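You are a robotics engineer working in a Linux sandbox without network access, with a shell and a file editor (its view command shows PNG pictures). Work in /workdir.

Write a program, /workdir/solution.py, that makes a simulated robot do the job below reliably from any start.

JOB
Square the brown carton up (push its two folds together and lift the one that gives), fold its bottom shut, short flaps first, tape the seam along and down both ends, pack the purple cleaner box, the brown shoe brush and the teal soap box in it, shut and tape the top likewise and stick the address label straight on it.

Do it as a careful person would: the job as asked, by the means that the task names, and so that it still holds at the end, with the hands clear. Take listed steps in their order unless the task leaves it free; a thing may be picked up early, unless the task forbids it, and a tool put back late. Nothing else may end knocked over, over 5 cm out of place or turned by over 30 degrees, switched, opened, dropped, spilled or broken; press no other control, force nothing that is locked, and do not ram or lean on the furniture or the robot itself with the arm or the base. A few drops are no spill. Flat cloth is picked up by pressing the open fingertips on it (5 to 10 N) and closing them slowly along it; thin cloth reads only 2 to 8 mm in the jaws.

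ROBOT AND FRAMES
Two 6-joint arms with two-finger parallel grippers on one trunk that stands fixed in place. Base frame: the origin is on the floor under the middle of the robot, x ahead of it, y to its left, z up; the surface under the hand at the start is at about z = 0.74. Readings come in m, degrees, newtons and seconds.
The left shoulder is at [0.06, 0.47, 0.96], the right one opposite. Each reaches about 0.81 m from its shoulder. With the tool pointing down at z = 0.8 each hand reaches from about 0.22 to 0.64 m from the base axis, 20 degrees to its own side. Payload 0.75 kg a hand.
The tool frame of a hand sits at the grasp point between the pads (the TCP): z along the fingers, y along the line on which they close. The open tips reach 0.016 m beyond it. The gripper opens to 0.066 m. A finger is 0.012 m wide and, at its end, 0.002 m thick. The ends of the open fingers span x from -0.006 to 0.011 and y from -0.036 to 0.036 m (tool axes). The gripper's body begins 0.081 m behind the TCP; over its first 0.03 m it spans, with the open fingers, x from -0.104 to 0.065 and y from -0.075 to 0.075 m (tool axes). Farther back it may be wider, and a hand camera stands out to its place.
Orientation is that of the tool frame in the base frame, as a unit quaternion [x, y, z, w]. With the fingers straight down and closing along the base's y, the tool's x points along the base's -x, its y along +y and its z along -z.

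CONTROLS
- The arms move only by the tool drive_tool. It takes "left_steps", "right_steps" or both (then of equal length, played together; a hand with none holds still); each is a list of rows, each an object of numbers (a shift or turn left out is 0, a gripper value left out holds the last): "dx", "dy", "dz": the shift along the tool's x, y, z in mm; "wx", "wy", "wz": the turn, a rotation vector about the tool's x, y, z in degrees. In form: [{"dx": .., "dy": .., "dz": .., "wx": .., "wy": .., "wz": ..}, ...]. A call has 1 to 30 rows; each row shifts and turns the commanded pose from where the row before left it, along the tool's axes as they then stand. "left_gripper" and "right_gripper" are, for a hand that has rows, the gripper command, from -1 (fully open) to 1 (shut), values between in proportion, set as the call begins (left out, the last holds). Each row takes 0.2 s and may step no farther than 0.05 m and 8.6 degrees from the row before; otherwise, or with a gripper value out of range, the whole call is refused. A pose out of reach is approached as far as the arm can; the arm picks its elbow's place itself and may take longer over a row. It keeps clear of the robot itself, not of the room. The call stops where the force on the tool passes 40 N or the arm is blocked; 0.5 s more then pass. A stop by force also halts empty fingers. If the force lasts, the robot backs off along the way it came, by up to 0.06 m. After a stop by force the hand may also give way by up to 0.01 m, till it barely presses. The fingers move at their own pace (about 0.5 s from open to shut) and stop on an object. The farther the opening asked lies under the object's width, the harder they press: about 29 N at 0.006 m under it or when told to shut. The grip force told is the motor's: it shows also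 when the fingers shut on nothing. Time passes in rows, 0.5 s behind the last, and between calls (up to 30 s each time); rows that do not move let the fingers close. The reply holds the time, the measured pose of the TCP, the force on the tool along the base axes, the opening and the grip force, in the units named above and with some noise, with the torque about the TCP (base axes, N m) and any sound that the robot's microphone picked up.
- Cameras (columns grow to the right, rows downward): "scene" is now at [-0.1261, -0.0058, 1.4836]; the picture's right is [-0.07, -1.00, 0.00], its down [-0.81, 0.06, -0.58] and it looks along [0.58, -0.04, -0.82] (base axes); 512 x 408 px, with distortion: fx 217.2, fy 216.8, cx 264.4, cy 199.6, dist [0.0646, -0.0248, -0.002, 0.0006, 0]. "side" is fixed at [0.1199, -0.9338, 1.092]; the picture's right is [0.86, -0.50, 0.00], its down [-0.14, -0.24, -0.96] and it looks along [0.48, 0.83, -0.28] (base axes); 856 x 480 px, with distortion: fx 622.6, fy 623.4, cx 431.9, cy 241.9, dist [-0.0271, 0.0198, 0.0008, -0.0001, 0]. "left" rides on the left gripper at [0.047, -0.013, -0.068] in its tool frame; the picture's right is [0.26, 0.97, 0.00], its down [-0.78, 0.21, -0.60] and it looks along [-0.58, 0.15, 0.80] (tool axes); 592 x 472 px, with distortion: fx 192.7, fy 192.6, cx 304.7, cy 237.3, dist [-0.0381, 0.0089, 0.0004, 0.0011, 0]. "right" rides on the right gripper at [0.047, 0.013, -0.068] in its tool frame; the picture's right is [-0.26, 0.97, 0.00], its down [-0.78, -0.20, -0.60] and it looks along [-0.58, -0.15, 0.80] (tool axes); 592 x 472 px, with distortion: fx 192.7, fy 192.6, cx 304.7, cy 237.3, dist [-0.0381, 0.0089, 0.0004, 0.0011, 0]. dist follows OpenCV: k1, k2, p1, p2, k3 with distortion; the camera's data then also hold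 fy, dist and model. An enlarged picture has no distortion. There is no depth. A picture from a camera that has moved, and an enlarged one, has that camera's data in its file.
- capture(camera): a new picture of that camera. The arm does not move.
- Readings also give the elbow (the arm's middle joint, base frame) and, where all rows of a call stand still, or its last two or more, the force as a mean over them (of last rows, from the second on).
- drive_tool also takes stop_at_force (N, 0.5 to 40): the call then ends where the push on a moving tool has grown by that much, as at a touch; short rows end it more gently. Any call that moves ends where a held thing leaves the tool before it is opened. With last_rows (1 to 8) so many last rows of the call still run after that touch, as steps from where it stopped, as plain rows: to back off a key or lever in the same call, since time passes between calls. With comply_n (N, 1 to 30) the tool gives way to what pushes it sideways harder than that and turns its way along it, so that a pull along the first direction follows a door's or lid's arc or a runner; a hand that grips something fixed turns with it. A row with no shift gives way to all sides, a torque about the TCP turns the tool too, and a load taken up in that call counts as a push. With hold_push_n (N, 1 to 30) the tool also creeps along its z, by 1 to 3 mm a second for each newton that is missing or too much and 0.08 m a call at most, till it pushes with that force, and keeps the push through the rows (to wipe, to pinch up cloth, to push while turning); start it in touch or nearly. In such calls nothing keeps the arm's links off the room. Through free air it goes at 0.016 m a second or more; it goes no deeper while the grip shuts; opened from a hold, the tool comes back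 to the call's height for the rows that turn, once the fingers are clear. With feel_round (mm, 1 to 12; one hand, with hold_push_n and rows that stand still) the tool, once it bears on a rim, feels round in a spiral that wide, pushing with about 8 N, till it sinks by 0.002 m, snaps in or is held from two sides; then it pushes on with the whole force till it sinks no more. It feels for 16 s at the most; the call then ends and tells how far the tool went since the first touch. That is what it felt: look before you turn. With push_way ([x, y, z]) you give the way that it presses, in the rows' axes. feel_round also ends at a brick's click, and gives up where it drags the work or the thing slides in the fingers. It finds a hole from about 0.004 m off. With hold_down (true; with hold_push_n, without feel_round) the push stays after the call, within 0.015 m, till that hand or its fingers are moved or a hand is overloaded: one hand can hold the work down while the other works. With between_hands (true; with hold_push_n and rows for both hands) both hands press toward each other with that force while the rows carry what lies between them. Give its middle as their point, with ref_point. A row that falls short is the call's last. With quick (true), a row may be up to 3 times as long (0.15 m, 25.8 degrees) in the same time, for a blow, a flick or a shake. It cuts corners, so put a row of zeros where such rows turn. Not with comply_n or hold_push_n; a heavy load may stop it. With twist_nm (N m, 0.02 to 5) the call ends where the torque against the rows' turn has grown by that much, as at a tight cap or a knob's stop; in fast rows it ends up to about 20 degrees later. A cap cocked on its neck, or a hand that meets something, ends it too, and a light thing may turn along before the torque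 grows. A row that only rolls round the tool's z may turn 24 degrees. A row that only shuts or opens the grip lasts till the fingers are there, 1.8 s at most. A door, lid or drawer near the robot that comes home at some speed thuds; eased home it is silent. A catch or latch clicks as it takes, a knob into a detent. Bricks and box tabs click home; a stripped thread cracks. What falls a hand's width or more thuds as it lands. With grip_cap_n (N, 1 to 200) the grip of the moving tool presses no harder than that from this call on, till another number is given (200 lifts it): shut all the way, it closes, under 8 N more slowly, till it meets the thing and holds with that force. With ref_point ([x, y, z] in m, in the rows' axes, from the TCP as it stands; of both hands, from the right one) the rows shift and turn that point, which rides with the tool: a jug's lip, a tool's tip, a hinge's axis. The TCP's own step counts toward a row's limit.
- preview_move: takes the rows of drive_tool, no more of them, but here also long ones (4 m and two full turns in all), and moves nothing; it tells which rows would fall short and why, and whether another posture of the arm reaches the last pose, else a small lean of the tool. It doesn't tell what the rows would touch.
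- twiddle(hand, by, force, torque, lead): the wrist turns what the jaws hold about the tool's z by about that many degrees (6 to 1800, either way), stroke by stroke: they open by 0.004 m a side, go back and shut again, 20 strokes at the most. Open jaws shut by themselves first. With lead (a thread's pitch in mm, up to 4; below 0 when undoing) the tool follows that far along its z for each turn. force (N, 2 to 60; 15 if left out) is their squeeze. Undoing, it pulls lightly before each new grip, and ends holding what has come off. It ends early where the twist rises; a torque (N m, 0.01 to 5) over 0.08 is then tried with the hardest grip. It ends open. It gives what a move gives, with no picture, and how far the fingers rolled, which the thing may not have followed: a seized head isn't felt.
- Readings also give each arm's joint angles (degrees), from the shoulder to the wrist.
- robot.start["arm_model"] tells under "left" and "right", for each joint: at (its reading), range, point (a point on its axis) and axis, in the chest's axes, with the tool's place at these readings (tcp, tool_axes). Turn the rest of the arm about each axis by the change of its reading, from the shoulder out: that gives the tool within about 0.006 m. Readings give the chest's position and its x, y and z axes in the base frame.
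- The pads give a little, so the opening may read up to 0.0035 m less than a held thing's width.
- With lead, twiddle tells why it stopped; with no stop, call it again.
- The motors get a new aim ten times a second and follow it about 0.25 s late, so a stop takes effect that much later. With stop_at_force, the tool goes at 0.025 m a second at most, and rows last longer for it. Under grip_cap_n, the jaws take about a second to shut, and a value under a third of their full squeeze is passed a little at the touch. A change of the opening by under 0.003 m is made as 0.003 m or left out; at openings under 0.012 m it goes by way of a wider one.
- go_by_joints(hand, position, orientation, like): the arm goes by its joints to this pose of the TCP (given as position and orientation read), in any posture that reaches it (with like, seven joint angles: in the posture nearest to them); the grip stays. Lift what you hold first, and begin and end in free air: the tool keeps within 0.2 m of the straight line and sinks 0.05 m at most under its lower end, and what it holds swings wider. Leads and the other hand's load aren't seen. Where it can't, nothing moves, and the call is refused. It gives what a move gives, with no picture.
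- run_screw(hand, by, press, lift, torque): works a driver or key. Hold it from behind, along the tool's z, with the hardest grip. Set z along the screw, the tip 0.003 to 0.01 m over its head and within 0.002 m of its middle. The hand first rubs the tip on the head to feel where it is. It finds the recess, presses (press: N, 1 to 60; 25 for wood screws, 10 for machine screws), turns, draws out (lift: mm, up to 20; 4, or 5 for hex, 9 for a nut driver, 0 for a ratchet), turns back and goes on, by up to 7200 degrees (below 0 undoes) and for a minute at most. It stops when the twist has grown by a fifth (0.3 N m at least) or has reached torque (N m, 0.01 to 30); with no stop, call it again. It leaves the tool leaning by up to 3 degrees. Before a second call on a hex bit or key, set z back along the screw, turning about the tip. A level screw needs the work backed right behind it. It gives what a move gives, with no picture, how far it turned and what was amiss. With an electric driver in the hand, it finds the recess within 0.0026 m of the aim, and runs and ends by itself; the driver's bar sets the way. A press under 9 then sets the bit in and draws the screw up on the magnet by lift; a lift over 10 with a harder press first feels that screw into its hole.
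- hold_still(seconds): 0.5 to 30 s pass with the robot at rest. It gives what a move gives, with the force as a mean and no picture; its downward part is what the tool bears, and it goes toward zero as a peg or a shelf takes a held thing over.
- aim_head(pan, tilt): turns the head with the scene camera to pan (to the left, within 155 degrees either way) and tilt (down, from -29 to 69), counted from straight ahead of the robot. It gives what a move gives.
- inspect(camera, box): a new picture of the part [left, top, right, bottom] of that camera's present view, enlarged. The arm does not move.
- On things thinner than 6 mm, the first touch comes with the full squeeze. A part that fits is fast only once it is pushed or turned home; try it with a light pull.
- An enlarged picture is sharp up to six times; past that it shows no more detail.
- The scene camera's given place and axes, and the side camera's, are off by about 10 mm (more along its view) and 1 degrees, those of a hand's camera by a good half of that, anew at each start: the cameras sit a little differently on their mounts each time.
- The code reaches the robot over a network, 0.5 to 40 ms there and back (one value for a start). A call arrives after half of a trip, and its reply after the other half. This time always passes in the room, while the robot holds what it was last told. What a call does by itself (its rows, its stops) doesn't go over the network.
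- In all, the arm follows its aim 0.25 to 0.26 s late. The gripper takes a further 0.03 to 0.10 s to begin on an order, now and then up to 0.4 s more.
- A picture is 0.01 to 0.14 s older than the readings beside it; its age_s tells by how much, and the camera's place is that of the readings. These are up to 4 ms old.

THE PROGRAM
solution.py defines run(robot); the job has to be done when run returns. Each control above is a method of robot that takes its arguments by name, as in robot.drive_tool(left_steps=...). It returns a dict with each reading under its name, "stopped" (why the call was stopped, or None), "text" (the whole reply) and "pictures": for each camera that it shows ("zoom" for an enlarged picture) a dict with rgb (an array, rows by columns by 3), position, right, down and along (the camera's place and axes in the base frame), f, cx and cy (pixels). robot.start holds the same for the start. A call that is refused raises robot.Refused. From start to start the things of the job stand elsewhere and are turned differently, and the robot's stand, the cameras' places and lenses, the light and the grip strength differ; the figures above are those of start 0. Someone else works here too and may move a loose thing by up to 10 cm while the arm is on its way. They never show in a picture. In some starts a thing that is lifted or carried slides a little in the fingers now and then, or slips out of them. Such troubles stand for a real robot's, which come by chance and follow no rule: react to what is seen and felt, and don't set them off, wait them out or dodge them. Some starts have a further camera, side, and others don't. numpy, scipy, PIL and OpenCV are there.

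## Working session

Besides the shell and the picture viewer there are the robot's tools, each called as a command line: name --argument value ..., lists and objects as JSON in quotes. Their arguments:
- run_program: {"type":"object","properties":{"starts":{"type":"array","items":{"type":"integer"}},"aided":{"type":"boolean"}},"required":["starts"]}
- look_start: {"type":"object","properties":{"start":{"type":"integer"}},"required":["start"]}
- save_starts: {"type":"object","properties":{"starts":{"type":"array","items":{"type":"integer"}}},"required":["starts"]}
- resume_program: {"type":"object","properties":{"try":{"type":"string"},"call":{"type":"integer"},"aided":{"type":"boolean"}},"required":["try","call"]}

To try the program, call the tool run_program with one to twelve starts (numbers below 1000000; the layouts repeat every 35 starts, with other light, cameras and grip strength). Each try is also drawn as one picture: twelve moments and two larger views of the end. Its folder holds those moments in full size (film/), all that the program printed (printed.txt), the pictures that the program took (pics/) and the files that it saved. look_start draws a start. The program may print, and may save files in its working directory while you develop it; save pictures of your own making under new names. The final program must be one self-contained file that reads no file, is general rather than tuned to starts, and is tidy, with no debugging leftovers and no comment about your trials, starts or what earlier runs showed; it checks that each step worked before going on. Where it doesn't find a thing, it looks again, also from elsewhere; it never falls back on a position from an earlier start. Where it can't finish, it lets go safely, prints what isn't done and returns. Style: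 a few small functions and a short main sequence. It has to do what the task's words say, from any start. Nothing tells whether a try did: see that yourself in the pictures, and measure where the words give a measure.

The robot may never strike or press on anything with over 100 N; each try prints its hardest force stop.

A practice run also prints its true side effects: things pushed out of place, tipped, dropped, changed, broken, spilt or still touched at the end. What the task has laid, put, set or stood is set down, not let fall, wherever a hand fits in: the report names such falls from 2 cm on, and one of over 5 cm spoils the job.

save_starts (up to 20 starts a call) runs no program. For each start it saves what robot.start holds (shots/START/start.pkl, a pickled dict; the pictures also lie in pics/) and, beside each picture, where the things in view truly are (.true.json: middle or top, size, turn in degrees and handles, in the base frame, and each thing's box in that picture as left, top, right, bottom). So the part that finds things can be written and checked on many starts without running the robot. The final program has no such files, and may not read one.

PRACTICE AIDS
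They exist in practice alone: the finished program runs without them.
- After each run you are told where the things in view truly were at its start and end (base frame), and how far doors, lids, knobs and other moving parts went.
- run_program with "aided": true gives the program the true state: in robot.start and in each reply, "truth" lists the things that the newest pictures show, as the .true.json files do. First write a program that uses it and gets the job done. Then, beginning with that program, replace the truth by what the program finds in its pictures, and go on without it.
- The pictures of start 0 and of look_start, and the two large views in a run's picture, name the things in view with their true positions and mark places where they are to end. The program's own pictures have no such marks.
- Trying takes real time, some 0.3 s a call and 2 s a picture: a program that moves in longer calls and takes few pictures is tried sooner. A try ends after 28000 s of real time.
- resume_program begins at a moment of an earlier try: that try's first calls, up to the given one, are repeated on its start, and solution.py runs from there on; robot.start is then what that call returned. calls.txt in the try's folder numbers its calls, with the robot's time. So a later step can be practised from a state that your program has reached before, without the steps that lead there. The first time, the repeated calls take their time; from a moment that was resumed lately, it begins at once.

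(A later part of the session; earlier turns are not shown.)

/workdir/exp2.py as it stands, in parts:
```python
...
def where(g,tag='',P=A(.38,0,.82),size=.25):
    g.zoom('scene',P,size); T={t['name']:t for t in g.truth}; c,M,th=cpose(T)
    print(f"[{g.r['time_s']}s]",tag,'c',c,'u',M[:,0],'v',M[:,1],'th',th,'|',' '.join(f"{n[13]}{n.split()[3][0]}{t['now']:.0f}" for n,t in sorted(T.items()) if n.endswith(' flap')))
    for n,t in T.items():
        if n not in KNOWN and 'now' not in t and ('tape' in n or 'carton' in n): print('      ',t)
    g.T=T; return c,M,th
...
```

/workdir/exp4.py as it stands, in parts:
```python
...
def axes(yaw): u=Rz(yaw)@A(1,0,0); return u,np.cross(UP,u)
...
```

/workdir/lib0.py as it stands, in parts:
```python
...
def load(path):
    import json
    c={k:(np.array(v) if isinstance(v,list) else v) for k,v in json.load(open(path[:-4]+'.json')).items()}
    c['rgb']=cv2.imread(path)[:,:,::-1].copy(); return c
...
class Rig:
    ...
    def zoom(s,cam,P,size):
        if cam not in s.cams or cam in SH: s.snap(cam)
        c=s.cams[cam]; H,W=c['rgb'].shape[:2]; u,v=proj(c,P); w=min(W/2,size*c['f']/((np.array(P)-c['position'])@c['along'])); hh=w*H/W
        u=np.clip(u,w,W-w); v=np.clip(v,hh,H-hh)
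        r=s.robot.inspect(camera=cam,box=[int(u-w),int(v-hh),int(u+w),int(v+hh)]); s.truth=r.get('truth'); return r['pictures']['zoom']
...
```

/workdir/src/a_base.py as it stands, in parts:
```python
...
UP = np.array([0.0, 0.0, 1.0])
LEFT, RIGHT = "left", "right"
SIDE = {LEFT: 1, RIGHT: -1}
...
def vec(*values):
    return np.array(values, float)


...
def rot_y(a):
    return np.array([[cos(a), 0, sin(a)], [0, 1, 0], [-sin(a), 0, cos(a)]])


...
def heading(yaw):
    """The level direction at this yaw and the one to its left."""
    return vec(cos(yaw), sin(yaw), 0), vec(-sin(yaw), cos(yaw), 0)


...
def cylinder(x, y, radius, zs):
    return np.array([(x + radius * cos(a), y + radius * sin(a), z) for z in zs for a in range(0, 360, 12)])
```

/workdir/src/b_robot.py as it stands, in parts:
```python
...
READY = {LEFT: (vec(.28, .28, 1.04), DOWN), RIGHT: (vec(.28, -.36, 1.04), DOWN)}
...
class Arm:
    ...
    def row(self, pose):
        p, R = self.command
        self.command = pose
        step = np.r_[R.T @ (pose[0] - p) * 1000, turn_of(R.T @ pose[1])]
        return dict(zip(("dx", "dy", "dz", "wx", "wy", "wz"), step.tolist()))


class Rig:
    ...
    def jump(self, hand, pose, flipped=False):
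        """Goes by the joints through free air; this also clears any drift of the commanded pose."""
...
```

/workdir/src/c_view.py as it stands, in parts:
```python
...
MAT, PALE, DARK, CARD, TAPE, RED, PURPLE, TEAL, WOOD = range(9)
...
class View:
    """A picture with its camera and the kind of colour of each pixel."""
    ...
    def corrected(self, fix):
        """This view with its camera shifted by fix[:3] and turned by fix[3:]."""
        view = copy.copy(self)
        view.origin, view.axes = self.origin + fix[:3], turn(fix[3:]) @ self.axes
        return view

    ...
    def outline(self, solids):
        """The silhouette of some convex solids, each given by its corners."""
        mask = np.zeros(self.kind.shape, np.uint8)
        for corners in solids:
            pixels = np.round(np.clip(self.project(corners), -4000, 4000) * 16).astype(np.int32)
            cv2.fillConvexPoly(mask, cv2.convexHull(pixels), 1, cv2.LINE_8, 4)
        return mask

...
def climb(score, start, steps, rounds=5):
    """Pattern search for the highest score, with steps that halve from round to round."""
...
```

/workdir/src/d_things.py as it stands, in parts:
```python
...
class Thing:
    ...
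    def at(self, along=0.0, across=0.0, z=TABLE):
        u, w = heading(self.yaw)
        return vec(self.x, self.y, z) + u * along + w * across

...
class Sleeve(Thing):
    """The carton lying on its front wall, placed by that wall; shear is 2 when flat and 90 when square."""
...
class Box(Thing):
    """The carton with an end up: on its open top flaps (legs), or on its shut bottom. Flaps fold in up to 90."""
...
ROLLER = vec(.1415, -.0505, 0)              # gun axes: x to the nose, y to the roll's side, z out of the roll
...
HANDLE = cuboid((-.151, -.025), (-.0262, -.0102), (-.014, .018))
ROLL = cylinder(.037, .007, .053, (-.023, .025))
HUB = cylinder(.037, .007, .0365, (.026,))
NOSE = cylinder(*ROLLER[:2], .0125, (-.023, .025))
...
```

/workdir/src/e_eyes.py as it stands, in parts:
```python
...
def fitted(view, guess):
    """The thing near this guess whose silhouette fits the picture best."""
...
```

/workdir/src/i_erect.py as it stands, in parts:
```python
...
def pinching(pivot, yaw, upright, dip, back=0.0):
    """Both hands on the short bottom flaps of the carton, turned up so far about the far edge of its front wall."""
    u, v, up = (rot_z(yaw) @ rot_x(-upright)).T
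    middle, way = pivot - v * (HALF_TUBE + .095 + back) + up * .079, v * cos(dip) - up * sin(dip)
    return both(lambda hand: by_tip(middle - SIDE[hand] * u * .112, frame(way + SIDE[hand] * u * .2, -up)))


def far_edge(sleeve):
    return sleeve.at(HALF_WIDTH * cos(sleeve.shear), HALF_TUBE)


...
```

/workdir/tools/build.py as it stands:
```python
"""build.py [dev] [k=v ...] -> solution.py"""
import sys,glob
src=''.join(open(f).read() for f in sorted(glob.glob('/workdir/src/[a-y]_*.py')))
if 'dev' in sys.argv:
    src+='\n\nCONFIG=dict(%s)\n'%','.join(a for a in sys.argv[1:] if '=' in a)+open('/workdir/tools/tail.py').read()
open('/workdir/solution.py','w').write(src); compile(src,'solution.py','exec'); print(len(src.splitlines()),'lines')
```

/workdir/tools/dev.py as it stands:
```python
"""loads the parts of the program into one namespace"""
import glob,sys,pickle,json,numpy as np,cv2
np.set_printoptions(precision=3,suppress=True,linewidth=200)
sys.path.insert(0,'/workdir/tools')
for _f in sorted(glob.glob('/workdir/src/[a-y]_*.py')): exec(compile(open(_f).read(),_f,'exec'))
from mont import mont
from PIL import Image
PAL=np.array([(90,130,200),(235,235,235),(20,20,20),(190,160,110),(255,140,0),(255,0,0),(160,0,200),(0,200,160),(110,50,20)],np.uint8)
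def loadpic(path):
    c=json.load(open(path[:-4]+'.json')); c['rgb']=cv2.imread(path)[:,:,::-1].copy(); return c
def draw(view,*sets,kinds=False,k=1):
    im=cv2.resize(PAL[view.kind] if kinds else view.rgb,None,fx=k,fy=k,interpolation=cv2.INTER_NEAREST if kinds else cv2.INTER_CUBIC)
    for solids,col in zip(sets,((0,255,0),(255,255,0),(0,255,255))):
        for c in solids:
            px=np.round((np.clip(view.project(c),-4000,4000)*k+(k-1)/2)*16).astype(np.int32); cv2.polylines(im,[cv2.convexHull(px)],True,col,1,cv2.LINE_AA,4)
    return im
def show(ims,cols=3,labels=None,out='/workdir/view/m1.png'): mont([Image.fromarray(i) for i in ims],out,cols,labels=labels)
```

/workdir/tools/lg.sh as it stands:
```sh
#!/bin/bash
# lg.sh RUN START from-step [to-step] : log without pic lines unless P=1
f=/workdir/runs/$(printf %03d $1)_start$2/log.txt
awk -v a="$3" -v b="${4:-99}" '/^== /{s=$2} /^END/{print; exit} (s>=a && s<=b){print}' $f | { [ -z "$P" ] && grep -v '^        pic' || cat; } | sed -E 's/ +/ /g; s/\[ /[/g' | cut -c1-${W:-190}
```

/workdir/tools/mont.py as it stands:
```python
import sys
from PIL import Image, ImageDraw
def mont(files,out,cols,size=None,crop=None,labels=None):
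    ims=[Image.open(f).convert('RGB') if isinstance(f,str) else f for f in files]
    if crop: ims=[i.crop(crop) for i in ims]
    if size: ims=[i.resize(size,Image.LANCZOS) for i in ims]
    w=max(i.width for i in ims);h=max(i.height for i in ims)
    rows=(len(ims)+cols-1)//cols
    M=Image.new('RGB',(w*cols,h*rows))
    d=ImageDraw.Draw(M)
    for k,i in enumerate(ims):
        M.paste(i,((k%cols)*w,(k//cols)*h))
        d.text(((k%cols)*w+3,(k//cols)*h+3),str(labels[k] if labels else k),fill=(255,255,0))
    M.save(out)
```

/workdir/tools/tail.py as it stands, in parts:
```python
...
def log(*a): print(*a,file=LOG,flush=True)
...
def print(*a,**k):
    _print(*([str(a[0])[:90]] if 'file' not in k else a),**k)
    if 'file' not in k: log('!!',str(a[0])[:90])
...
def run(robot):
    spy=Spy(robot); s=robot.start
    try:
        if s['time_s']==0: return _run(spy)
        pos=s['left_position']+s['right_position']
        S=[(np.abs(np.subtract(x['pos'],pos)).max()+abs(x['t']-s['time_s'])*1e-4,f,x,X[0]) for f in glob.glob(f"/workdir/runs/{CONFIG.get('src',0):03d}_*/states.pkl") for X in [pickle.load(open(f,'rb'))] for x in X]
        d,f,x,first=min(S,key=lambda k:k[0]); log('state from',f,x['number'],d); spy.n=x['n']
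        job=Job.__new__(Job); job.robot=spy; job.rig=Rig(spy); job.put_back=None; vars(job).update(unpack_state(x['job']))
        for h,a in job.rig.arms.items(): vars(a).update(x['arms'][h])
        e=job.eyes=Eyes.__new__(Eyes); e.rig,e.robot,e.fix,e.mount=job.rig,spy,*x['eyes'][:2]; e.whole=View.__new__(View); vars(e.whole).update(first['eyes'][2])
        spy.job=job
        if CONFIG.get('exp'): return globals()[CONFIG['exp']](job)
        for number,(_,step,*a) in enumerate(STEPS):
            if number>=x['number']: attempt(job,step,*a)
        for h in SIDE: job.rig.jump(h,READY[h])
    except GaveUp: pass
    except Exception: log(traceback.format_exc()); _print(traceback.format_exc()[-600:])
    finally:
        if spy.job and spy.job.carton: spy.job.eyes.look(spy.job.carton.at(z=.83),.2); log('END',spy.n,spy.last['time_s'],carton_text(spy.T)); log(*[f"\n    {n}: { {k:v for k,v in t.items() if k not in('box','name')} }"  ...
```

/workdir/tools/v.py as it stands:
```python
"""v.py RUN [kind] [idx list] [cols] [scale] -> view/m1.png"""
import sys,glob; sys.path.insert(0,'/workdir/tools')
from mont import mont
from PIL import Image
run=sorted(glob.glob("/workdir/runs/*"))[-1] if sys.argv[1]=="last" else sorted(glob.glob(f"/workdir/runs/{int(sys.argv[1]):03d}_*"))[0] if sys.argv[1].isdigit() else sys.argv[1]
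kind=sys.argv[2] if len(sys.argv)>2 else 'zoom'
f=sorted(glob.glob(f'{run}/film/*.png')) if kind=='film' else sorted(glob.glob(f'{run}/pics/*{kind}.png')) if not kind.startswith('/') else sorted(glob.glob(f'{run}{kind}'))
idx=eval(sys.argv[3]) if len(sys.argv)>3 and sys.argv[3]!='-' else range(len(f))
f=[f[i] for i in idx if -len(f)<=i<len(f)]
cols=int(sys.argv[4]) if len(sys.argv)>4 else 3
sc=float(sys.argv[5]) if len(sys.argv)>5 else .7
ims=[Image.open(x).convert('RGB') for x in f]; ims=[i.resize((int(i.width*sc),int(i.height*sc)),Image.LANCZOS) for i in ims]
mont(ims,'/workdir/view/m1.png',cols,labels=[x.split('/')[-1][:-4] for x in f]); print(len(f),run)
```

```bash
cd /workdir; cat runs/076_start22/log.txt | sed -E 's/ +/ /g; s/\[ /[/g; s/ w22 F[0-9]+//; s/ e3:[0-9]+ d[0-9]+//' | awk '/^ *[0-9]+ [0-9.]+ R/{l=$0; next} /P pic/{print $0 " |" l; l=""; next} /gun cap/{print}' | sed -E 's/\| [0-9]+ [0-9.]+/|/' | cut -c1-130; cd tools; python v.py 76 zoom "[7,15,23,31,39,47,55]" 4 0.65
```

```text
 gun cap1 sag30 skew-1 roller[0.17 0.029 0.087] [6 6 3]
 P pic0 near 0.014 0.02 est[98 14 22] TRUE[93 6 21] tilt-2 lean-3 | R[0 -1 0] 
 P pic1 0.098 est[99 25 11] TRUE[91 4 12] tilt-4 lean-4 | R[3 0 19] heard: rip 
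 P pic2 0.06 est[63 29 11] TRUE[56 11 12] tilt-4 lean-2 | R[0 -2 19] heard: rip 
 P pic3 0.02 est[32 31 11] TRUE[28 9 12] tilt-4 lean0 | R[3 -6 21] heard: rip 
 P pic4 -0.02 est[7 36 13] TRUE[31 14 12] tilt-4 lean11 | R[8 -8 24] w23 F19 
 P pic5 -0.06 est[-57 39 10] TRUE[-40 0 12] tilt-10 lean5 | R[1 -1 19] heard: rip 
 P pic6 -0.1 est[-99 52 4] TRUE[-98 -1 12] tilt-15 lean-1 | R[2 0 12] heard: rip 
 gun cap2 sag18 skew-2 roller[0.184 0.023 0.056] [10 7 0]
 P pic8 near -0.014 0.02 est[94 -15 18] TRUE[88 -21 18] tilt-2 lean-3 | R[-2 1 -4] 
 P pic9 0.098 est[94 -7 13] TRUE[89 -15 12] tilt0 lean-3 | R[-1 0 18] 
 P pic10 0.06 est[59 -10 12] TRUE[52 -20 13] tilt-0 lean-3 | R[-2 -3 17] 
 P pic11 0.02 est[20 -3 12] TRUE[11 -12 13] tilt-0 lean-3 | R[-2 -1 18] 
 P pic12 -0.02 est[-22 -5 11] TRUE[-28 -16 12] tilt-0 lean-3 | R[-2 -2 16] 
 P pic13 -0.06 est[-62 -2 12] TRUE[-71 -14 13] tilt-1 lean-3 | R[-2 -1 17] 
 P pic14 -0.1 est[-103 -3 9] TRUE[-112 -16 13] tilt-1 lean-4 | R[-1 -2 14] 
 gun cap3 sag18 skew-1 roller[0.183 0.026 0.055] [9 8 1]
 P pic16 near 0.019 0.02 est[98 19 22] TRUE[93 10 21] tilt-2 lean-2 | R[0 -1 0] 
 P pic17 0.098 est[94 28 10] TRUE[87 9 12] tilt-3 lean-4 | R[0 0 18] heard: rip 
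 P pic18 0.06 est[60 35 10] TRUE[53 15 11] tilt-4 lean-3 | R[0 -3 18] heard: rip 
 P pic19 0.02 est[38 35 11] TRUE[35 15 12] tilt-3 lean1 | R[8 -10 21] 
 P pic20 -0.02 est[-19 39 8] TRUE[-20 2 12] tilt-9 lean-0 | R[-2 -4 17] heard: rip, rip 
 P pic21 -0.06 est[-59 55 5] TRUE[-63 9 13] tilt-12 lean-2 | R[0 -5 14] heard: rip 
 P pic22 -0.1 est[-100 65 4] TRUE[-103 14 13] tilt-13 lean-2 | R[0 -5 12] heard: rip 
 gun cap4 sag2 skew-1 roller[0.188 0.026 0.005] [10 7 0]
 P pic24 near 0 0.008 est[96 -1 19] TRUE[92 0 18] tilt1 lean-2 | R[0 0 -3] 
 P pic25 0.098 est[98 2 15] TRUE[94 2 13] tilt2 lean-2 | R[1 0 8] heard: rip 
 P pic26 0.06 est[58 -1 15] TRUE[55 -3 13] tilt2 lean-2 | R[-1 1 8] 
 P pic27 0.02 est[19 1 14] TRUE[15 0 13] tilt2 lean-2 | R[-1 0 7] 
 P pic28 -0.02 est[-21 1 14] TRUE[-24 0 13] tilt2 lean-2 | R[1 0 7] heard: snap 
 P pic29 -0.06 est[-61 0 13] TRUE[-64 -3 13] tilt2 lean-2 | R[0 0 6] 
 P pic30 -0.1 est[-102 1 13] TRUE[-106 -3 13] tilt2 lean-2 | R[-1 -2 6] 
 gun cap5 sag0 skew-0 roller[0.188 0.029 -0.002] [6 5 2]
 P pic32 near -0.019 0.02 est[98 -18 21] TRUE[98 -5 14] tilt5 lean-2 | R[1 -1 -1] 
 P pic33 0.098 est[99 -31 21] TRUE[99 -19 14] tilt8 lean-2 | R[3 -4 22] heard: rip 
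 P pic34 0.06 est[63 -35 20] TRUE[62 -24 14] tilt7 lean-1 | R[0 -5 21] 
 P pic35 0.02 est[24 -31 19] TRUE[24 -20 14] tilt7 lean-1 | R[2 -5 21] 
 P pic36 -0.02 est[-16 -29 19] TRUE[-15 -19 13] tilt7 lean-1 | R[2 -5 20] heard: snap 
 P pic37 -0.06 est[-56 -29 19] TRUE[-56 -18 14] tilt8 lean-1 | R[3 -6 20] 
 P pic38 -0.1 est[-97 -31 18] TRUE[-98 -20 14] tilt8 lean-2 | R[3 -5 19] 
 gun cap6 sag-1 skew2 roller[0.195 0.04 -0.015] [-2 -4 0]
 P pic40 near 0 0.013 est[98 1 21] TRUE[111 24 19] tilt7 lean1 | R[1 -1 -1] 
 P pic41 0.098 est[104 -28 7] TRUE[118 -5 7] tilt8 lean3 | R[1 -5 7] 
 P pic42 0.06 est[81 -25 9] TRUE[116 -5 7] tilt7 lean12 | R[5 -10 10] heard: rip 
 P pic43 0.02 est[48 -22 6] TRUE[115 -4 8] tilt6 lean22 | R[8 -12 8] w25 F19 
 P pic44 -0.02 est[-18 -12 16] TRUE[-5 4 14] tilt7 lean1 | R[-1 -5 16] w20 F12 heard: rip 
 P pic45 -0.06 est[-57 -15 15] TRUE[-43 0 14] tilt7 lean1 | R[1 -6 15] w20 F13 heard: rip 
 P pic46 -0.1 est[-97 -16 15] TRUE[-85 -1 15] tilt6 lean1 | R[1 -7 15] w20 F13 heard: rip 
 gun cap7 sag0 skew3 roller[0.197 0.041 -0.011] [-1 -1 0]
 P pic48 near 0 0.028 est[97 -2 20] TRUE[112 24 17] tilt8 lean2 | R[0 -1 -2] w19 F15 
 P pic49 0.098 est[110 -34 -3] TRUE[127 -9 -6] tilt9 lean5 | R[3 -4 10] w19 F17 
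 P pic50 0.06 est[85 -30 -7] TRUE[126 -6 -11] tilt8 lean14 | R[7 -8 6] w21 F20 heard: rip 
 P pic51 0.02 est[50 -26 -9] TRUE[127 -5 -8] tilt6 lean24 | R[11 -11 5] w25 F21 
 P pic52 -0.02 est[-15 -7 17] TRUE[5 8 15] tilt8 lean5 | R[-2 -4 30] w19 F11 heard: rip 
 P pic53 -0.06 est[-58 -13 16] TRUE[-40 2 15] tilt8 lean3 | R[-2 -2 29] w19 F12 heard: rip, rip 
 P pic54 -0.1 est[-98 -16 16] TRUE[-82 -3 15] tilt8 lean2 | R[0 -3 28] w19 F12 heard: rip 
 gun cap8 sag1 skew3 roller[0.198 0.039 -0.01 ] [2 0 0]
7 /workdir/runs/076_start22
```

View /workdir/view/m1.png

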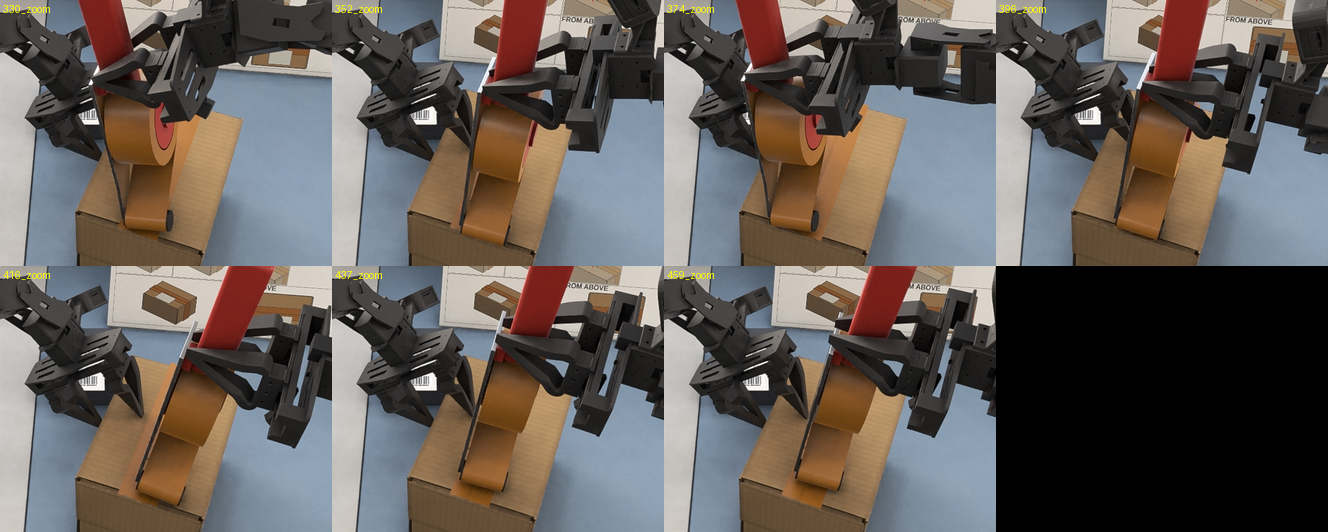

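```bash
cd /workdir/tools; cat > t13.py <<'E'
from dev import *
import glob
F=sorted(glob.glob('/workdir/runs/076_start22/pics/*zoom.png')); ims=[]
for i in(0,2,5,12,27,37):
    v=View(loadpic(F[i])); ims+= [v.rgb,draw(v,kinds=True)]
ims=[cv2.resize(i,None,fx=.66,fy=.66,interpolation=cv2.INTER_AREA) for i in ims]
show(ims,4)
v=View(loadpic(F[2]))
for r in(120,160,200,230,260,300): print(r,[(c,round(float(v.hue[r,c,0]),2),round(float(v.hue[r,c,1]),2),round(float(v.light[r,c]),2)) for c in range(220,330,25)])
E
python t13.py
```

```text
120 [(220, -0.16, 0.16, 0.66), (245, -0.16, 0.16, 0.68), (270, 0.31, -0.32, 0.35), (295, 0.35, -0.42, 0.36), (320, -0.09, 0.13, 0.64)]
160 [(220, 0.21, -0.29, 0.56), (245, 0.19, -0.26, 0.42), (270, 0.32, -0.38, 0.54), (295, 0.27, -0.29, 0.6), (320, -0.15, 0.15, 0.68)]
200 [(220, 0.18, -0.24, 0.51), (245, 0.21, -0.31, 0.58), (270, 0.22, -0.29, 0.46), (295, 0.22, -0.32, 0.56), (320, 0.22, -0.31, 0.53)]
230 [(220, 0.18, -0.22, 0.34), (245, 0.2, -0.31, 0.59), (270, 0.19, -0.31, 0.66), (295, 0.2, -0.32, 0.66), (320, 0.2, -0.32, 0.64)]
260 [(220, 0.21, -0.31, 0.54), (245, 0.21, -0.29, 0.53), (270, 0.2, -0.32, 0.6), (295, 0.2, -0.31, 0.63), (320, 0.2, -0.33, 0.62)]
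300 [(220, 0.21, -0.31, 0.57), (245, 0.2, -0.31, 0.58), (270, 0.2, -0.31, 0.61), (295, 0.2, -0.31, 0.62), (320, 0.19, -0.32, 0.64)]
```

View /workdir/view/m1.png

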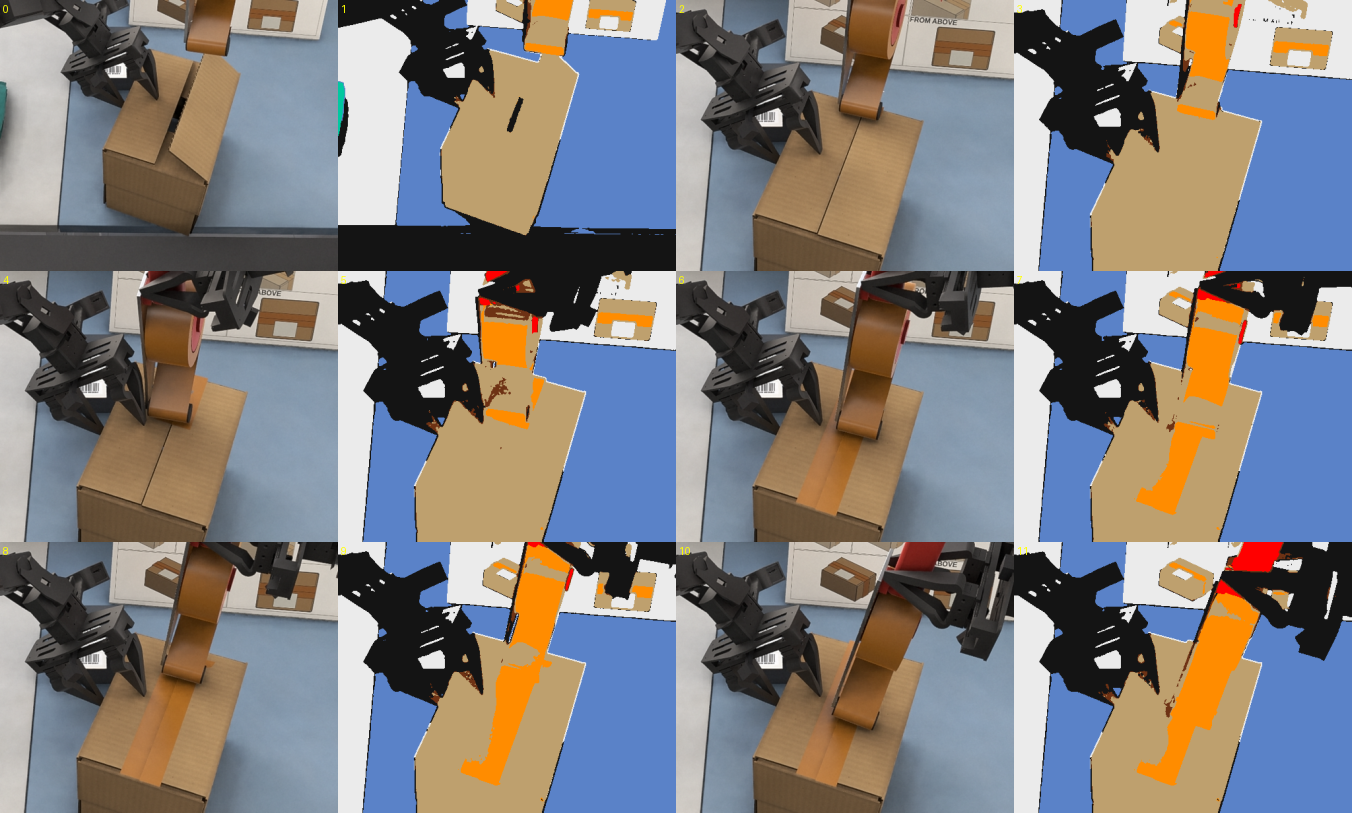

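```bash
cd /workdir/tools; cat > t14.py <<'E'
from dev import *
import glob,re,time
BAND=np.vstack([NOSE,cylinder(.037,.007,.053,(-.023,.025))[[21,51]]])
def gun_seen(view,roller,axes):
    redness=view.hue[...,0]
    votes=np.where(view.kind==DARK,0,np.clip((redness-.26)/.05,-1,1)).astype(np.float32)
    def moved(x):
        A=axes@rot_y(x[0]); return roller+axes[:,2]*x[1]+view.axes[:,1]*x[2],A
    def solids(x):
        p,A=moved(x); return [(s-ROLLER)@A.T+p for s in(HANDLE,ROLL,HUB,BAND)]
    score=lambda x:view.score(votes,solids(x))
    x=climb(score,(0,0,0),(3,.006,.006),4)
    return moved(x),solids(x),x,score(x)/view.outline(solids(x)).sum()
if __name__=='__main__':
  ims=[]; E=[]
  for run in('075','076'):
    st=pickle.load(open('/workdir/runs/074_start22/states.pkl','rb')); fix=st[-1]['eyes'][0]; white=st[0]['eyes'][2]['white']
    F=sorted(glob.glob(f'/workdir/runs/{run}_start22/pics/*zoom.png')); txt=open(f'/workdir/runs/{run}_start22/log.txt').read()
    box=Box(.360,-.088,-19,near=90,far=90,left=90,right=90); u,w=heading(-19)
    for m in re.finditer(r'P pic(\d+) .*?(?:est|old)\[(.*?)\].*?TRUE\[(.*?)\] tilt(\S+)',txt):
        i=int(m[1])+(run=='076'); est=vec(*m[2].split())/1000; true=vec(*m[3].split()); v=View(loadpic(F[i]),white).corrected(fix)
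        b=fitted(v,box); A=np.column_stack([-UP,np.cross(-w,-UP),-w]); t0=time.time()
        (p,A2),S,x,sc=gun_seen(v,box.at(est[0],est[1],box.top+est[2]),A)
        e=1000*(p-box.at())@w-true[1]; e2=1000*(p-b.at())@heading(b.yaw)[1]-true[1]; E.append((e,e2))
        print(run,i,f'est{1000*est[1]-true[1]:.0f} err{e:.1f} {e2:.1f} tilt{math.degrees(math.asin(A2[:,0]@w)):.0f}/{m[4]} v{1000*x[2]:.0f} sc{sc:.2f}',end=' | ' if len(E)%3 else '\n')
        if len(E)%9==0: ims.append(cv2.resize(draw(v,S),None,fx=.66,fy=.66,interpolation=cv2.INTER_AREA))
  show(ims[:8],4)
E
python t14.py
```

```text
075 5 est3 err-11.8 -12.1 tilt-2/0 v10 sc0.65 | 075 6 est3 err-0.8 -1.5 tilt0/0 v-20 sc0.87 | 075 7 est3 err5.0 4.1 tilt-1/-2 v-8 sc0.85
075 8 est5 err-0.3 -1.3 tilt-3/-2 v-23 sc0.70 | 075 9 est5 err0.2 -0.5 tilt0/-2 v21 sc0.64 | 075 10 est3 err-4.3 -4.5 tilt-2/-1 v-1 sc0.71
075 11 est6 err-4.8 -4.9 tilt-3/-2 v-30 sc0.73 | 075 12 est5 err-1.8 -2.1 tilt-2/-2 v-31 sc0.74 | 075 13 est6 err-12.6 -12.6 tilt-3/-0 v14 sc0.71
075 14 est5 err-10.7 -10.7 tilt-0/-0 v64 sc0.66 | 075 16 est-3 err-3.4 -3.6 tilt-11/2 v120 sc0.90 | 075 17 est1 err-4.6 -5.5 tilt-2/-0 v21 sc0.67
075 18 est2 err4.9 3.9 tilt-2/-2 v32 sc0.82 | 075 19 est-1 err-3.2 -4.1 tilt-1/-1 v8 sc0.71 | 075 20 est-1 err-4.3 -4.6 tilt-2/-2 v-5 sc0.69
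075 21 est1 err0.2 -0.2 tilt0/-2 v3 sc0.67 | 075 22 est1 err-2.9 -2.8 tilt-2/-2 v-28 sc0.72 | 075 23 est0 err-2.7 -2.6 tilt-1/-1 v-18 sc0.72
075 24 est-1 err-21.7 -21.5 tilt-3/1 v19 sc0.71 | 075 25 est-1 err-16.2 -16.1 tilt0/1 v82 sc0.68 | 076 1 est8 err-2.0 -1.9 tilt-2/-2 v4 sc0.68
076 2 est21 err1.2 0.6 tilt-2/-4 v7 sc0.75 | 076 3 est18 err-6.6 -7.1 tilt-7/-4 v5 sc0.65 | 076 4 est22 err-9.2 -9.4 tilt-10/-4 v5 sc0.71
076 5 est22 err-13.2 -13.3 tilt-12/-4 v-14 sc0.49 | 076 6 est39 err-12.5 -12.6 tilt-14/-10 v-7 sc0.62 | 076 7 est53 err-16.6 -15.2 tilt-16/-15 v16 sc0.67
076 9 est6 err-2.2 -2.4 tilt-2/-2 v31 sc0.78 | 076 10 est8 err-2.0 -3.0 tilt0/0 v29 sc0.84 | 076 11 est10 err-3.2 -3.6 tilt-2/-0 v8 sc0.85
076 12 est9 err-4.8 -4.7 tilt-2/-0 v32 sc0.75 | 076 13 est11 err-2.6 -2.4 tilt-2/-0 v6 sc0.81 | 076 14 est12 err-0.5 -0.3 tilt-0/-1 v22 sc0.80
076 15 est13 err3.4 3.6 tilt0/-1 v5 sc0.81 | 076 17 est9 err-11.2 -11.7 tilt-4/-2 v64 sc0.62 | 076 18 est19 err-6.6 -6.9 tilt-3/-3 v51 sc0.66
076 19 est20 err-15.7 -15.9 tilt-2/-4 v123 sc0.68 | 076 20 est20 err-13.4 -13.4 tilt0/-3 v128 sc0.84 | 076 21 est37 err-8.6 -8.9 tilt-6/-9 v73 sc0.67
076 22 est46 err-6.8 -7.0 tilt3/-12 v40 sc0.61 | 076 23 est51 err-1.9 -0.8 tilt-13/-13 v5 sc0.68 | 076 25 est-1 err-2.6 -2.8 tilt1/1 v51 sc0.85
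076 26 est0 err0.7 0.6 tilt4/2 v85 sc0.86 | 076 27 est2 err5.6 5.8 tilt4/2 v91 sc0.83 | 076 28 est1 err3.5 3.9 tilt5/2 v89 sc0.77
076 29 est1 err-2.8 -2.6 tilt2/2 v48 sc0.80 | 076 30 est3 err-0.5 -0.8 tilt2/2 v22 sc0.82 | 076 31 est4 err-0.4 0.6 tilt2/2 v5 sc0.81
076 33 est-13 err4.1 4.2 tilt6/5 v57 sc0.88 | 076 34 est-12 err6.2 5.2 tilt9/8 v33 sc0.81 | 076 35 est-11 err1.4 0.8 tilt7/7 v21 sc0.81
076 36 est-11 err2.4 2.3 tilt7/7 v17 sc0.79 | 076 37 est-10 err3.2 3.5 tilt7/7 v21 sc0.83 | 076 38 est-11 err0.4 0.6 tilt7/8 v14 sc0.84
076 39 est-11 err-0.3 1.0 tilt7/8 v-1 sc0.86 | 076 41 est-23 err-22.5 -22.4 tilt0/7 v156 sc0.76 | 076 42 est-23 err5.5 5.4 tilt9/8 v37 sc0.89
076 43 est-20 err4.2 3.9 tilt8/7 v25 sc0.85 | 076 44 est-18 err9.6 10.0 tilt6/6 v102 sc0.79 | 076 45 est-16 err-4.1 -3.6 tilt5/7 v43 sc0.80
076 46 est-15 err-1.2 -0.4 tilt6/7 v41 sc0.80 | 076 47 est-15 err-5.5 -5.5 tilt5/6 v4 sc0.82 | 076 49 est-26 err-21.7 -21.6 tilt2/8 v150 sc0.82
076 50 est-25 err-7.0 -8.4 tilt7/9 v-0 sc0.82 | 076 51 est-24 err18.7 19.2 tilt9/8 v122 sc0.88 | 076 52 est-21 err6.0 6.8 tilt9/6 v26 sc0.71
076 53 est-15 err-8.6 -7.8 tilt5/8 v47 sc0.81 | 076 54 est-15 err-4.9 -4.5 tilt7/8 v24 sc0.79 | 076 55 est-13 err-6.4 -5.5 tilt6/8 v9 sc0.80
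```

View /workdir/view/m1.png

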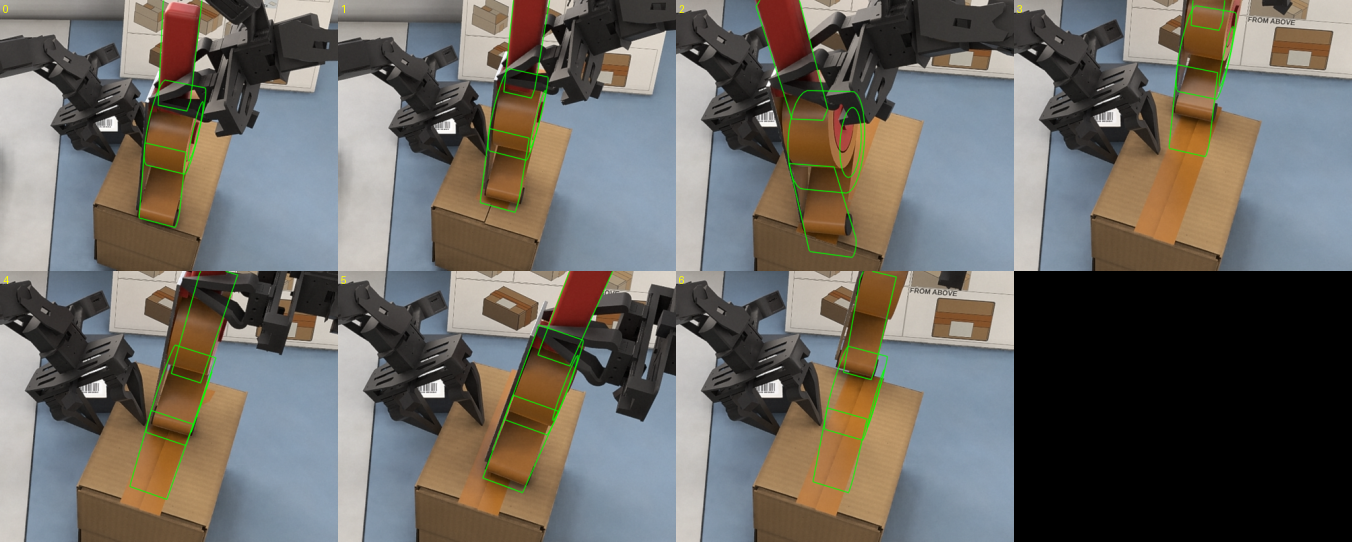

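```bash
cd /workdir/tools; ./lg.sh 74 22 6 6 | sed -E 's/ w22 F[0-9]+//; s/roller//' | sed -n '8,75p' | cut -c1-120
```

```text
 256 256.9 shut_bottom:5 d9 L[17 11 5] w65 F29 R[3 1 4] w66 F20 
 258 258.9 hold_shut:3 d7 L[16 5 18] w66 F16 R[6 5 15] w66 F21 
 260 264.4 hold_shut:6 h0 
 261 266.1 hold_shut:7 d6 R[2 2 4] w66 F10 
 find pic131 hold_shut:8 carton (0.358 -0.099 -20) right56 err[9 2 0] | c[0.35 -0.101 0.861] yaw-20.8 uz0.00 vz-1.00 th8
 264 271.4 take_gun:2 d23 R[-1 0 3] w55 F16 
 find pic133 take_gun:2 tape gun (0.536 -0.629 5) err[10 4] -0 z0.769 tilt0 0.1s
 267 272.5 take_gun:3 d2 R[-1 -2 1] w55 F6 
 269 273.6 take_gun:4 d3 R[-2 -2 1] w55 F5 
 271 274.5 take_gun:4 d1 R[-3 -1 -4] w55 F12 
 272 275.2 take_gun:4 d1 R[-2 1 -3] w55 F6 
 273 276.5 take_gun:5 d4 R[0 1 1] w55 F9 
 275 277.9 take_gun:6 d3 R[1 -1 2] 
 277 280.7 take_gun:9 d11 R[2 2 -7] 
 find pic139 tape:4 carton (0.357 -0.101 -20) right55 err[9 2 0] | c[0.348 -0.103 0.861] yaw-21.1 uz0.00 vz-1.00 th88 bb
 gun cap4 sag11 skew-2 [0.184 0.026 0.031] [5 4 -1]
 281 287.7 tack:2 d30 R[17 -73 -45] 
 283 289.2 tack:2 d5 R[2 2 -10] 
 gun cap5 sag16 skew-1 [0.182 0.026 0.048] [9 5 3]
 286 290.8 tack:4 d3 R[2 -1 -9] 
 288 291.5 tack:4 d1 R[0 3 -10] 
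 289 292.2 tack:4 d1 R[-1 1 -1] 
 290 296.6 tack:5 d19 R[1 1 21] heard: rip, rip 
 292 298.7 tack:6 d8 R[-4 0 3] heard: snap 
 gun cap6 sag14 skew-1 [0.183 0.026 0.043] [9 7 2]
 find pic145 tape:10 carton (0.357 -0.101 -20) err[8 2 0] | c[0.349 -0.103 0.861] yaw-20.9 uz-0.00 vz-1.00 th88 bb90 fb9
 296 301.5 far_end:1 d9 R[-1 1 3] 
 298 302.2 far_end:1 d1 R[0 0 -2] 
 299 302.9 far_end:1 d1 R[1 0 0] 
 300 305.6 far_end:2 d11 R[7 -5 2] heard: rip, rip 
 302 308.6 far_end:3 d12 R[2 2 7] 
 304 315.2 seam:1 d30 R[8 -2 24] heard: snap 
 306 316.1 seam:1 d1 R[1 1 22] 
 307 317.4 near_end:1 d4 R[0 3 7] 
 309 323.9 near_end:2 d30 R[34 40 13] heard: rip 
 311 325.3 near_end:2 d4 R[-1 4 -2] 
 gun cap7 sag19 skew0 [0.183 0.03 0.056] [9 9 3]
 314 328.0 near_end:3 d9 R[-1 2 -2] 
 316 329.9 near_end:4 d7 R[-9 4 2] w23 F20 heard: rip 
 318 331.7 near_end:5 d6 R[1 1 -5] w23 F13 heard: rip 
 320 333.9 tear_off:1 d7 R[2 2 -4] w23 F10 heard: snap 
 gun cap8 sag12 skew9 [0.185 0.065 0.024] [-1 -2 -2]
 323 336.0 tear_off:2 d5 R[2 2 -4] w23 F11 
 325 340.8 tape:15 d21 R[1 1 -5] 
 gun cap9 sag28 skew2 [0.173 0.039 0.082] [6 6 4]
 find pic159 tape:17 carton (0.356 -0.102 -20) err[11 2 0] | c[0.345 -0.104 0.861] yaw-21.4 uz-0.00 vz-1.00 th88 bb90 fb
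 find pic161 tape:10 carton (0.356 -0.102 -20) err[11 2 0] | c[0.345 -0.104 0.861] yaw-21.4 uz-0.00 vz-1.00 th88 bb90 fb
 331 344.2 far_end:1 d11 R[2 -2 -9] 
 333 344.9 far_end:1 d1 R[2 -1 -7] 
 334 345.8 far_end:1 d1 R[0 0 -5] 
 335 348.5 far_end:2 d11 R[3 -4 2] 
 337 351.4 far_end:3 d12 R[-3 0 4] 
 339 358.0 seam:1 d30 R[6 -5 25] w21 F14 heard: rip, rip, rip 
 341 358.8 seam:1 d1 R[-2 -1 25] w21 F14 
 342 360.1 near_end:1 d4 R[-6 -1 10] w21 F13 
 344 364.7 near_end:2 d20 R[-2 -3 -5] w21 F3 
 gun cap10 sag25 skew-2 [0.183 0.019 0.076] [9 7 5]
 347 367.3 near_end:3 d9 R[1 -2 -2] w20 F3 heard: snap 
 349 369.3 near_end:4 d7 R[-9 1 0] w21 F20 
 351 371.1 near_end:5 d6 R[3 -3 -5] w21 F13 
 353 373.1 tear_off:1 d7 R[1 0 -4] w21 F12 
 gun cap11 sag16 skew7 [0.189 0.057 0.036] [-2 -2 0]
 356 375.3 tear_off:2 d6 R[1 3 -4] w21 F12 
 358 379.8 tape:15 d19 R[3 -1 -7] w21 F3 
 gun cap12 sag19 skew6 [0.187 0.052 0.047] [0 0 3]
 find pic174 tape:17 carton (0.351 -0.104 -22) err[9 2 0] | c[0.342 -0.105 0.861] yaw-22.5 uz-0.00 vz-1.00 th88 bb90 fb9
 find pic176 tape:10 carton (0.352 -0.104 -21) err[10 2 0] | c[0.342 -0.105 0.861] yaw-22.5 uz-0.00 vz-1.00 th88 bb90 fb
 364 383.2 far_end:1 d11 R[1 -1 -6] w21 F2 
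```

```bash
cd /workdir/tools; P=1 ./lg.sh 74 22 6 7 | sed -E 's/ w22 F[0-9]+//; s/roller//; s/uz.*//' | awk '/ 39[0-9] |tape:2[0-9]/{f=1} f' | cut -c1-150 | head -64
```

```text
 391 419.9 tape:15 d19 R[1 0 -6] w19 F3 
 pic188 c[0.349 -0.106 0.861] yaw-18.0 
 gun cap15 sag17 skew2 [0.193 0.044 0.04 ] [-1 1 3]
 find pic189 tape:17 carton (0.359 -0.104 -17) err[10 2 0] | c[0.349 -0.106 0.861] yaw-18.0 
 396 422.0 tape:21 d5 L[0 3 1] w66 F8 
 pic191 c[0.347 -0.094 0.861] yaw-17.6 
 gun cap16 sag17 skew2 [0.193 0.044 0.04 ] [0 1 3]
 399 429.1 lay_gun_down:5 d30 R[-43 8 20] w19 F3 
 pic192 c[0.347 -0.094 0.861] yaw-17.6 
 401 433.3 lay_gun_down:5 d18 R[-6 -2 -2] w19 F16 
 pic193 c[0.347 -0.094 0.861] yaw-17.6 
 gun cap17 sag37 skew0 [0.169 0.036 0.096] [4 -1 11]
 404 434.6 lay_gun_down:11 d2 R[-8 -2 -5] w19 F19 
 pic194 c[0.347 -0.094 0.861] yaw-17.6 
 406 435.4 lay_gun_down:11 d1 R[2 1 0] w19 F20 
 407 439.5 lay_gun_down:12 d18 R[7 -2 23] w19 F39 
 pic195 c[0.347 -0.094 0.861] yaw-17.6 
 409 440.8 lay_gun_down:13 d3 R[7 -19 24] w54 F29 
 pic196 c[0.347 -0.094 0.861] yaw-17.5 
 411 442.8 lay_gun_down:14 d7 R[5 -1 10] w55 F7 
 pic197 c[0.347 -0.094 0.861] yaw-17.6 
== 7 turn_over () after call 412 t=442.8 real 589
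 413 447.0 turn_over:3 d18 L[0 0 0] w66 F5 R[2 -2 -1] w66 F6 
 pic198 c[0.347 -0.094 0.861] yaw-17.5 
 find pic199 turn_over:3 carton (0.357 -0.092 -17) err[10 2 0] | c[0.347 -0.094 0.861] yaw-17.5 
 416 448.5 turn_over:4 d4 L[0 0 -2] w66 F15 R[0 0 0] w66 F9 
 pic200 c[0.347 -0.094 0.861] yaw-17.5 
 418 450.5 turn_over:5 d7 L[17 16 -1] w66 F38 R[6 -9 -2] w66 F36 
 pic201 c[0.358 -0.089 0.861] yaw-18.4 
 420 457.0 turn_over:8 d30 L[34 11 72] w66 F24 R[17 -10 68] w66 F24 
 pic202 c[0.362 -0.066 0.895] yaw-21.5 
 422 459.4 turn_over:8 d9 L[16 17 -8] w66 F16 R[5 -4 -2] w66 F14 
 pic203 c[0.366 -0.068 0.815] yaw-20.4 
 424 460.6 turn_over:10 d3 L[14 17 -7] w66 F25 R[2 -4 -4] w66 F23 
 pic204 c[0.363 -0.067 0.795] yaw-20.4 
 426 462.4 turn_over:11 d5 L[16 17 4] w66 F3 R[2 -5 1] w66 F1 stopped in row 5 (right hand): at 40 N
 pic205 c[0.365 -0.067 0.787] yaw-21.0 
!! turn_over: stopped in row 5 (right hand): the force on the tool passed its limit at 40 N (
 428 463.6 let_go:11 d3 L[0 0 0] w66 F3 R[0 0 0] w66 F1 
 pic206 c[0.365 -0.067 0.787] yaw-21.0 
 430 464.8 let_go:11 d3 L[-2 1 -2] w66 F18 R[-2 0 -1] w66 F14 
 pic207 c[0.365 -0.067 0.787] yaw-21.0 
 432 466.8 let_go:11 d7 L[-1 3 -4] w66 F9 R[0 1 -4] w66 F10 
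 pic208 c[0.364 -0.067 0.787] yaw-21.0 
 434 469.7 let_go:11 g0 L[-127 216 2] w66 F14 
 435 472.7 let_go:11 g0 R[-40 -170 0] w66 F8 
 436 477.2 turn_over:3 d19 L[-1 1 -1] w66 F15 R[1 0 -1] w66 F6 
 pic209 c[0.364 -0.067 0.787] yaw-21.0 
 find pic210 turn_over:3 carton (0.373 -0.066 -20) err[9 2 74] | c[0.364 -0.067 0.787] yaw-21.0 
 439 478.5 turn_over:3 d3 L[0 0 -3] w66 F16 R[-1 1 -3] w66 F10 
 pic211 c[0.364 -0.067 0.787] yaw-21.0 
 find pic212 turn_over:3 carton (0.373 -0.065 -20) err[8 2 74] | c[0.364 -0.067 0.787] yaw-21.0 
 442 480.0 turn_over:4 d4 L[0 -1 -4] w66 F16 R[-2 4 -3] w66 F9 
 pic213 c[0.364 -0.067 0.787] yaw-20.9 
 444 480.8 turn_over:4 d1 L[1 -2 -4] w66 F18 R[-1 3 -2] w66 F14 
 445 481.5 turn_over:4 d1 L[-1 -1 -1] w66 F18 R[1 0 2] w66 F14 
 446 483.4 turn_over:5 d7 L[6 11 0] w66 F27 R[7 -13 2] w66 F25 
 pic214 c[0.371 -0.067 0.787] yaw-18.8 
 448 490.0 turn_over:8 d30 L[28 9 74] w66 F25 R[14 -12 71] w66 F20 
 pic215 c[0.407 -0.084 0.954] yaw-18.5 
 450 492.4 turn_over:8 d9 L[15 14 0] w66 F15 R[1 -6 0] w66 F11 
 pic216 c[0.362 -0.066 0.897] yaw-19.6 
 452 493.6 turn_over:10 d3 L[13 13 1] w66 F23 R[-1 -6 -2] w66 F22 
 pic217 c[0.36 -0.067 0.876] yaw-19.6 
```

```bash
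cd /workdir/tools; cat >> exp.py <<'E'
def e4(job):
    rig=job.rig; r=job.robot.r
    for h in SIDE: rig.jump(h,READY[h])
    for h,ys in((LEFT,(.0,)),(RIGHT,(-.1,.04))):
      for y in ys:
        for dip in(42,48,54,60,66,72):
            out=[]
            for x in(.31,.33,.35,.37,.39,.42):
                sl=Sleeve(x,y,-90,shear=90); p,R=pinching(far_edge(sl),-90,0,dip)[h]; a=rig.arms[h]; c=a.command
                rows=[a.row((vec(*p[:2],.95),R)),a.row((vec(*p[:2],.77),R))]; a.command=c
                t=r.preview_move(**{h+'_steps':rows})['text']; m=re.findall(r'row (\d)[^)]*?short by ([\d.]+)',t)
                out.append(f"{p[0]:.3f}:"+(','.join(f"{k}/{.77+float(s):.3f}" for k,s in m) or 'free'))
                if dip==42 and x==.31: log(t[:500])
            log(h,y,dip,*out)
E
sed -i "s/        if s\['time_s'\]==0: return _run(spy)/        if s['time_s']==0: return globals()[CONFIG['exp']](Job(spy)) if CONFIG.get('exp') else _run(spy)/" tail.py; python build.py dev exp=\"e4\"
```

```text
1882 lines
```

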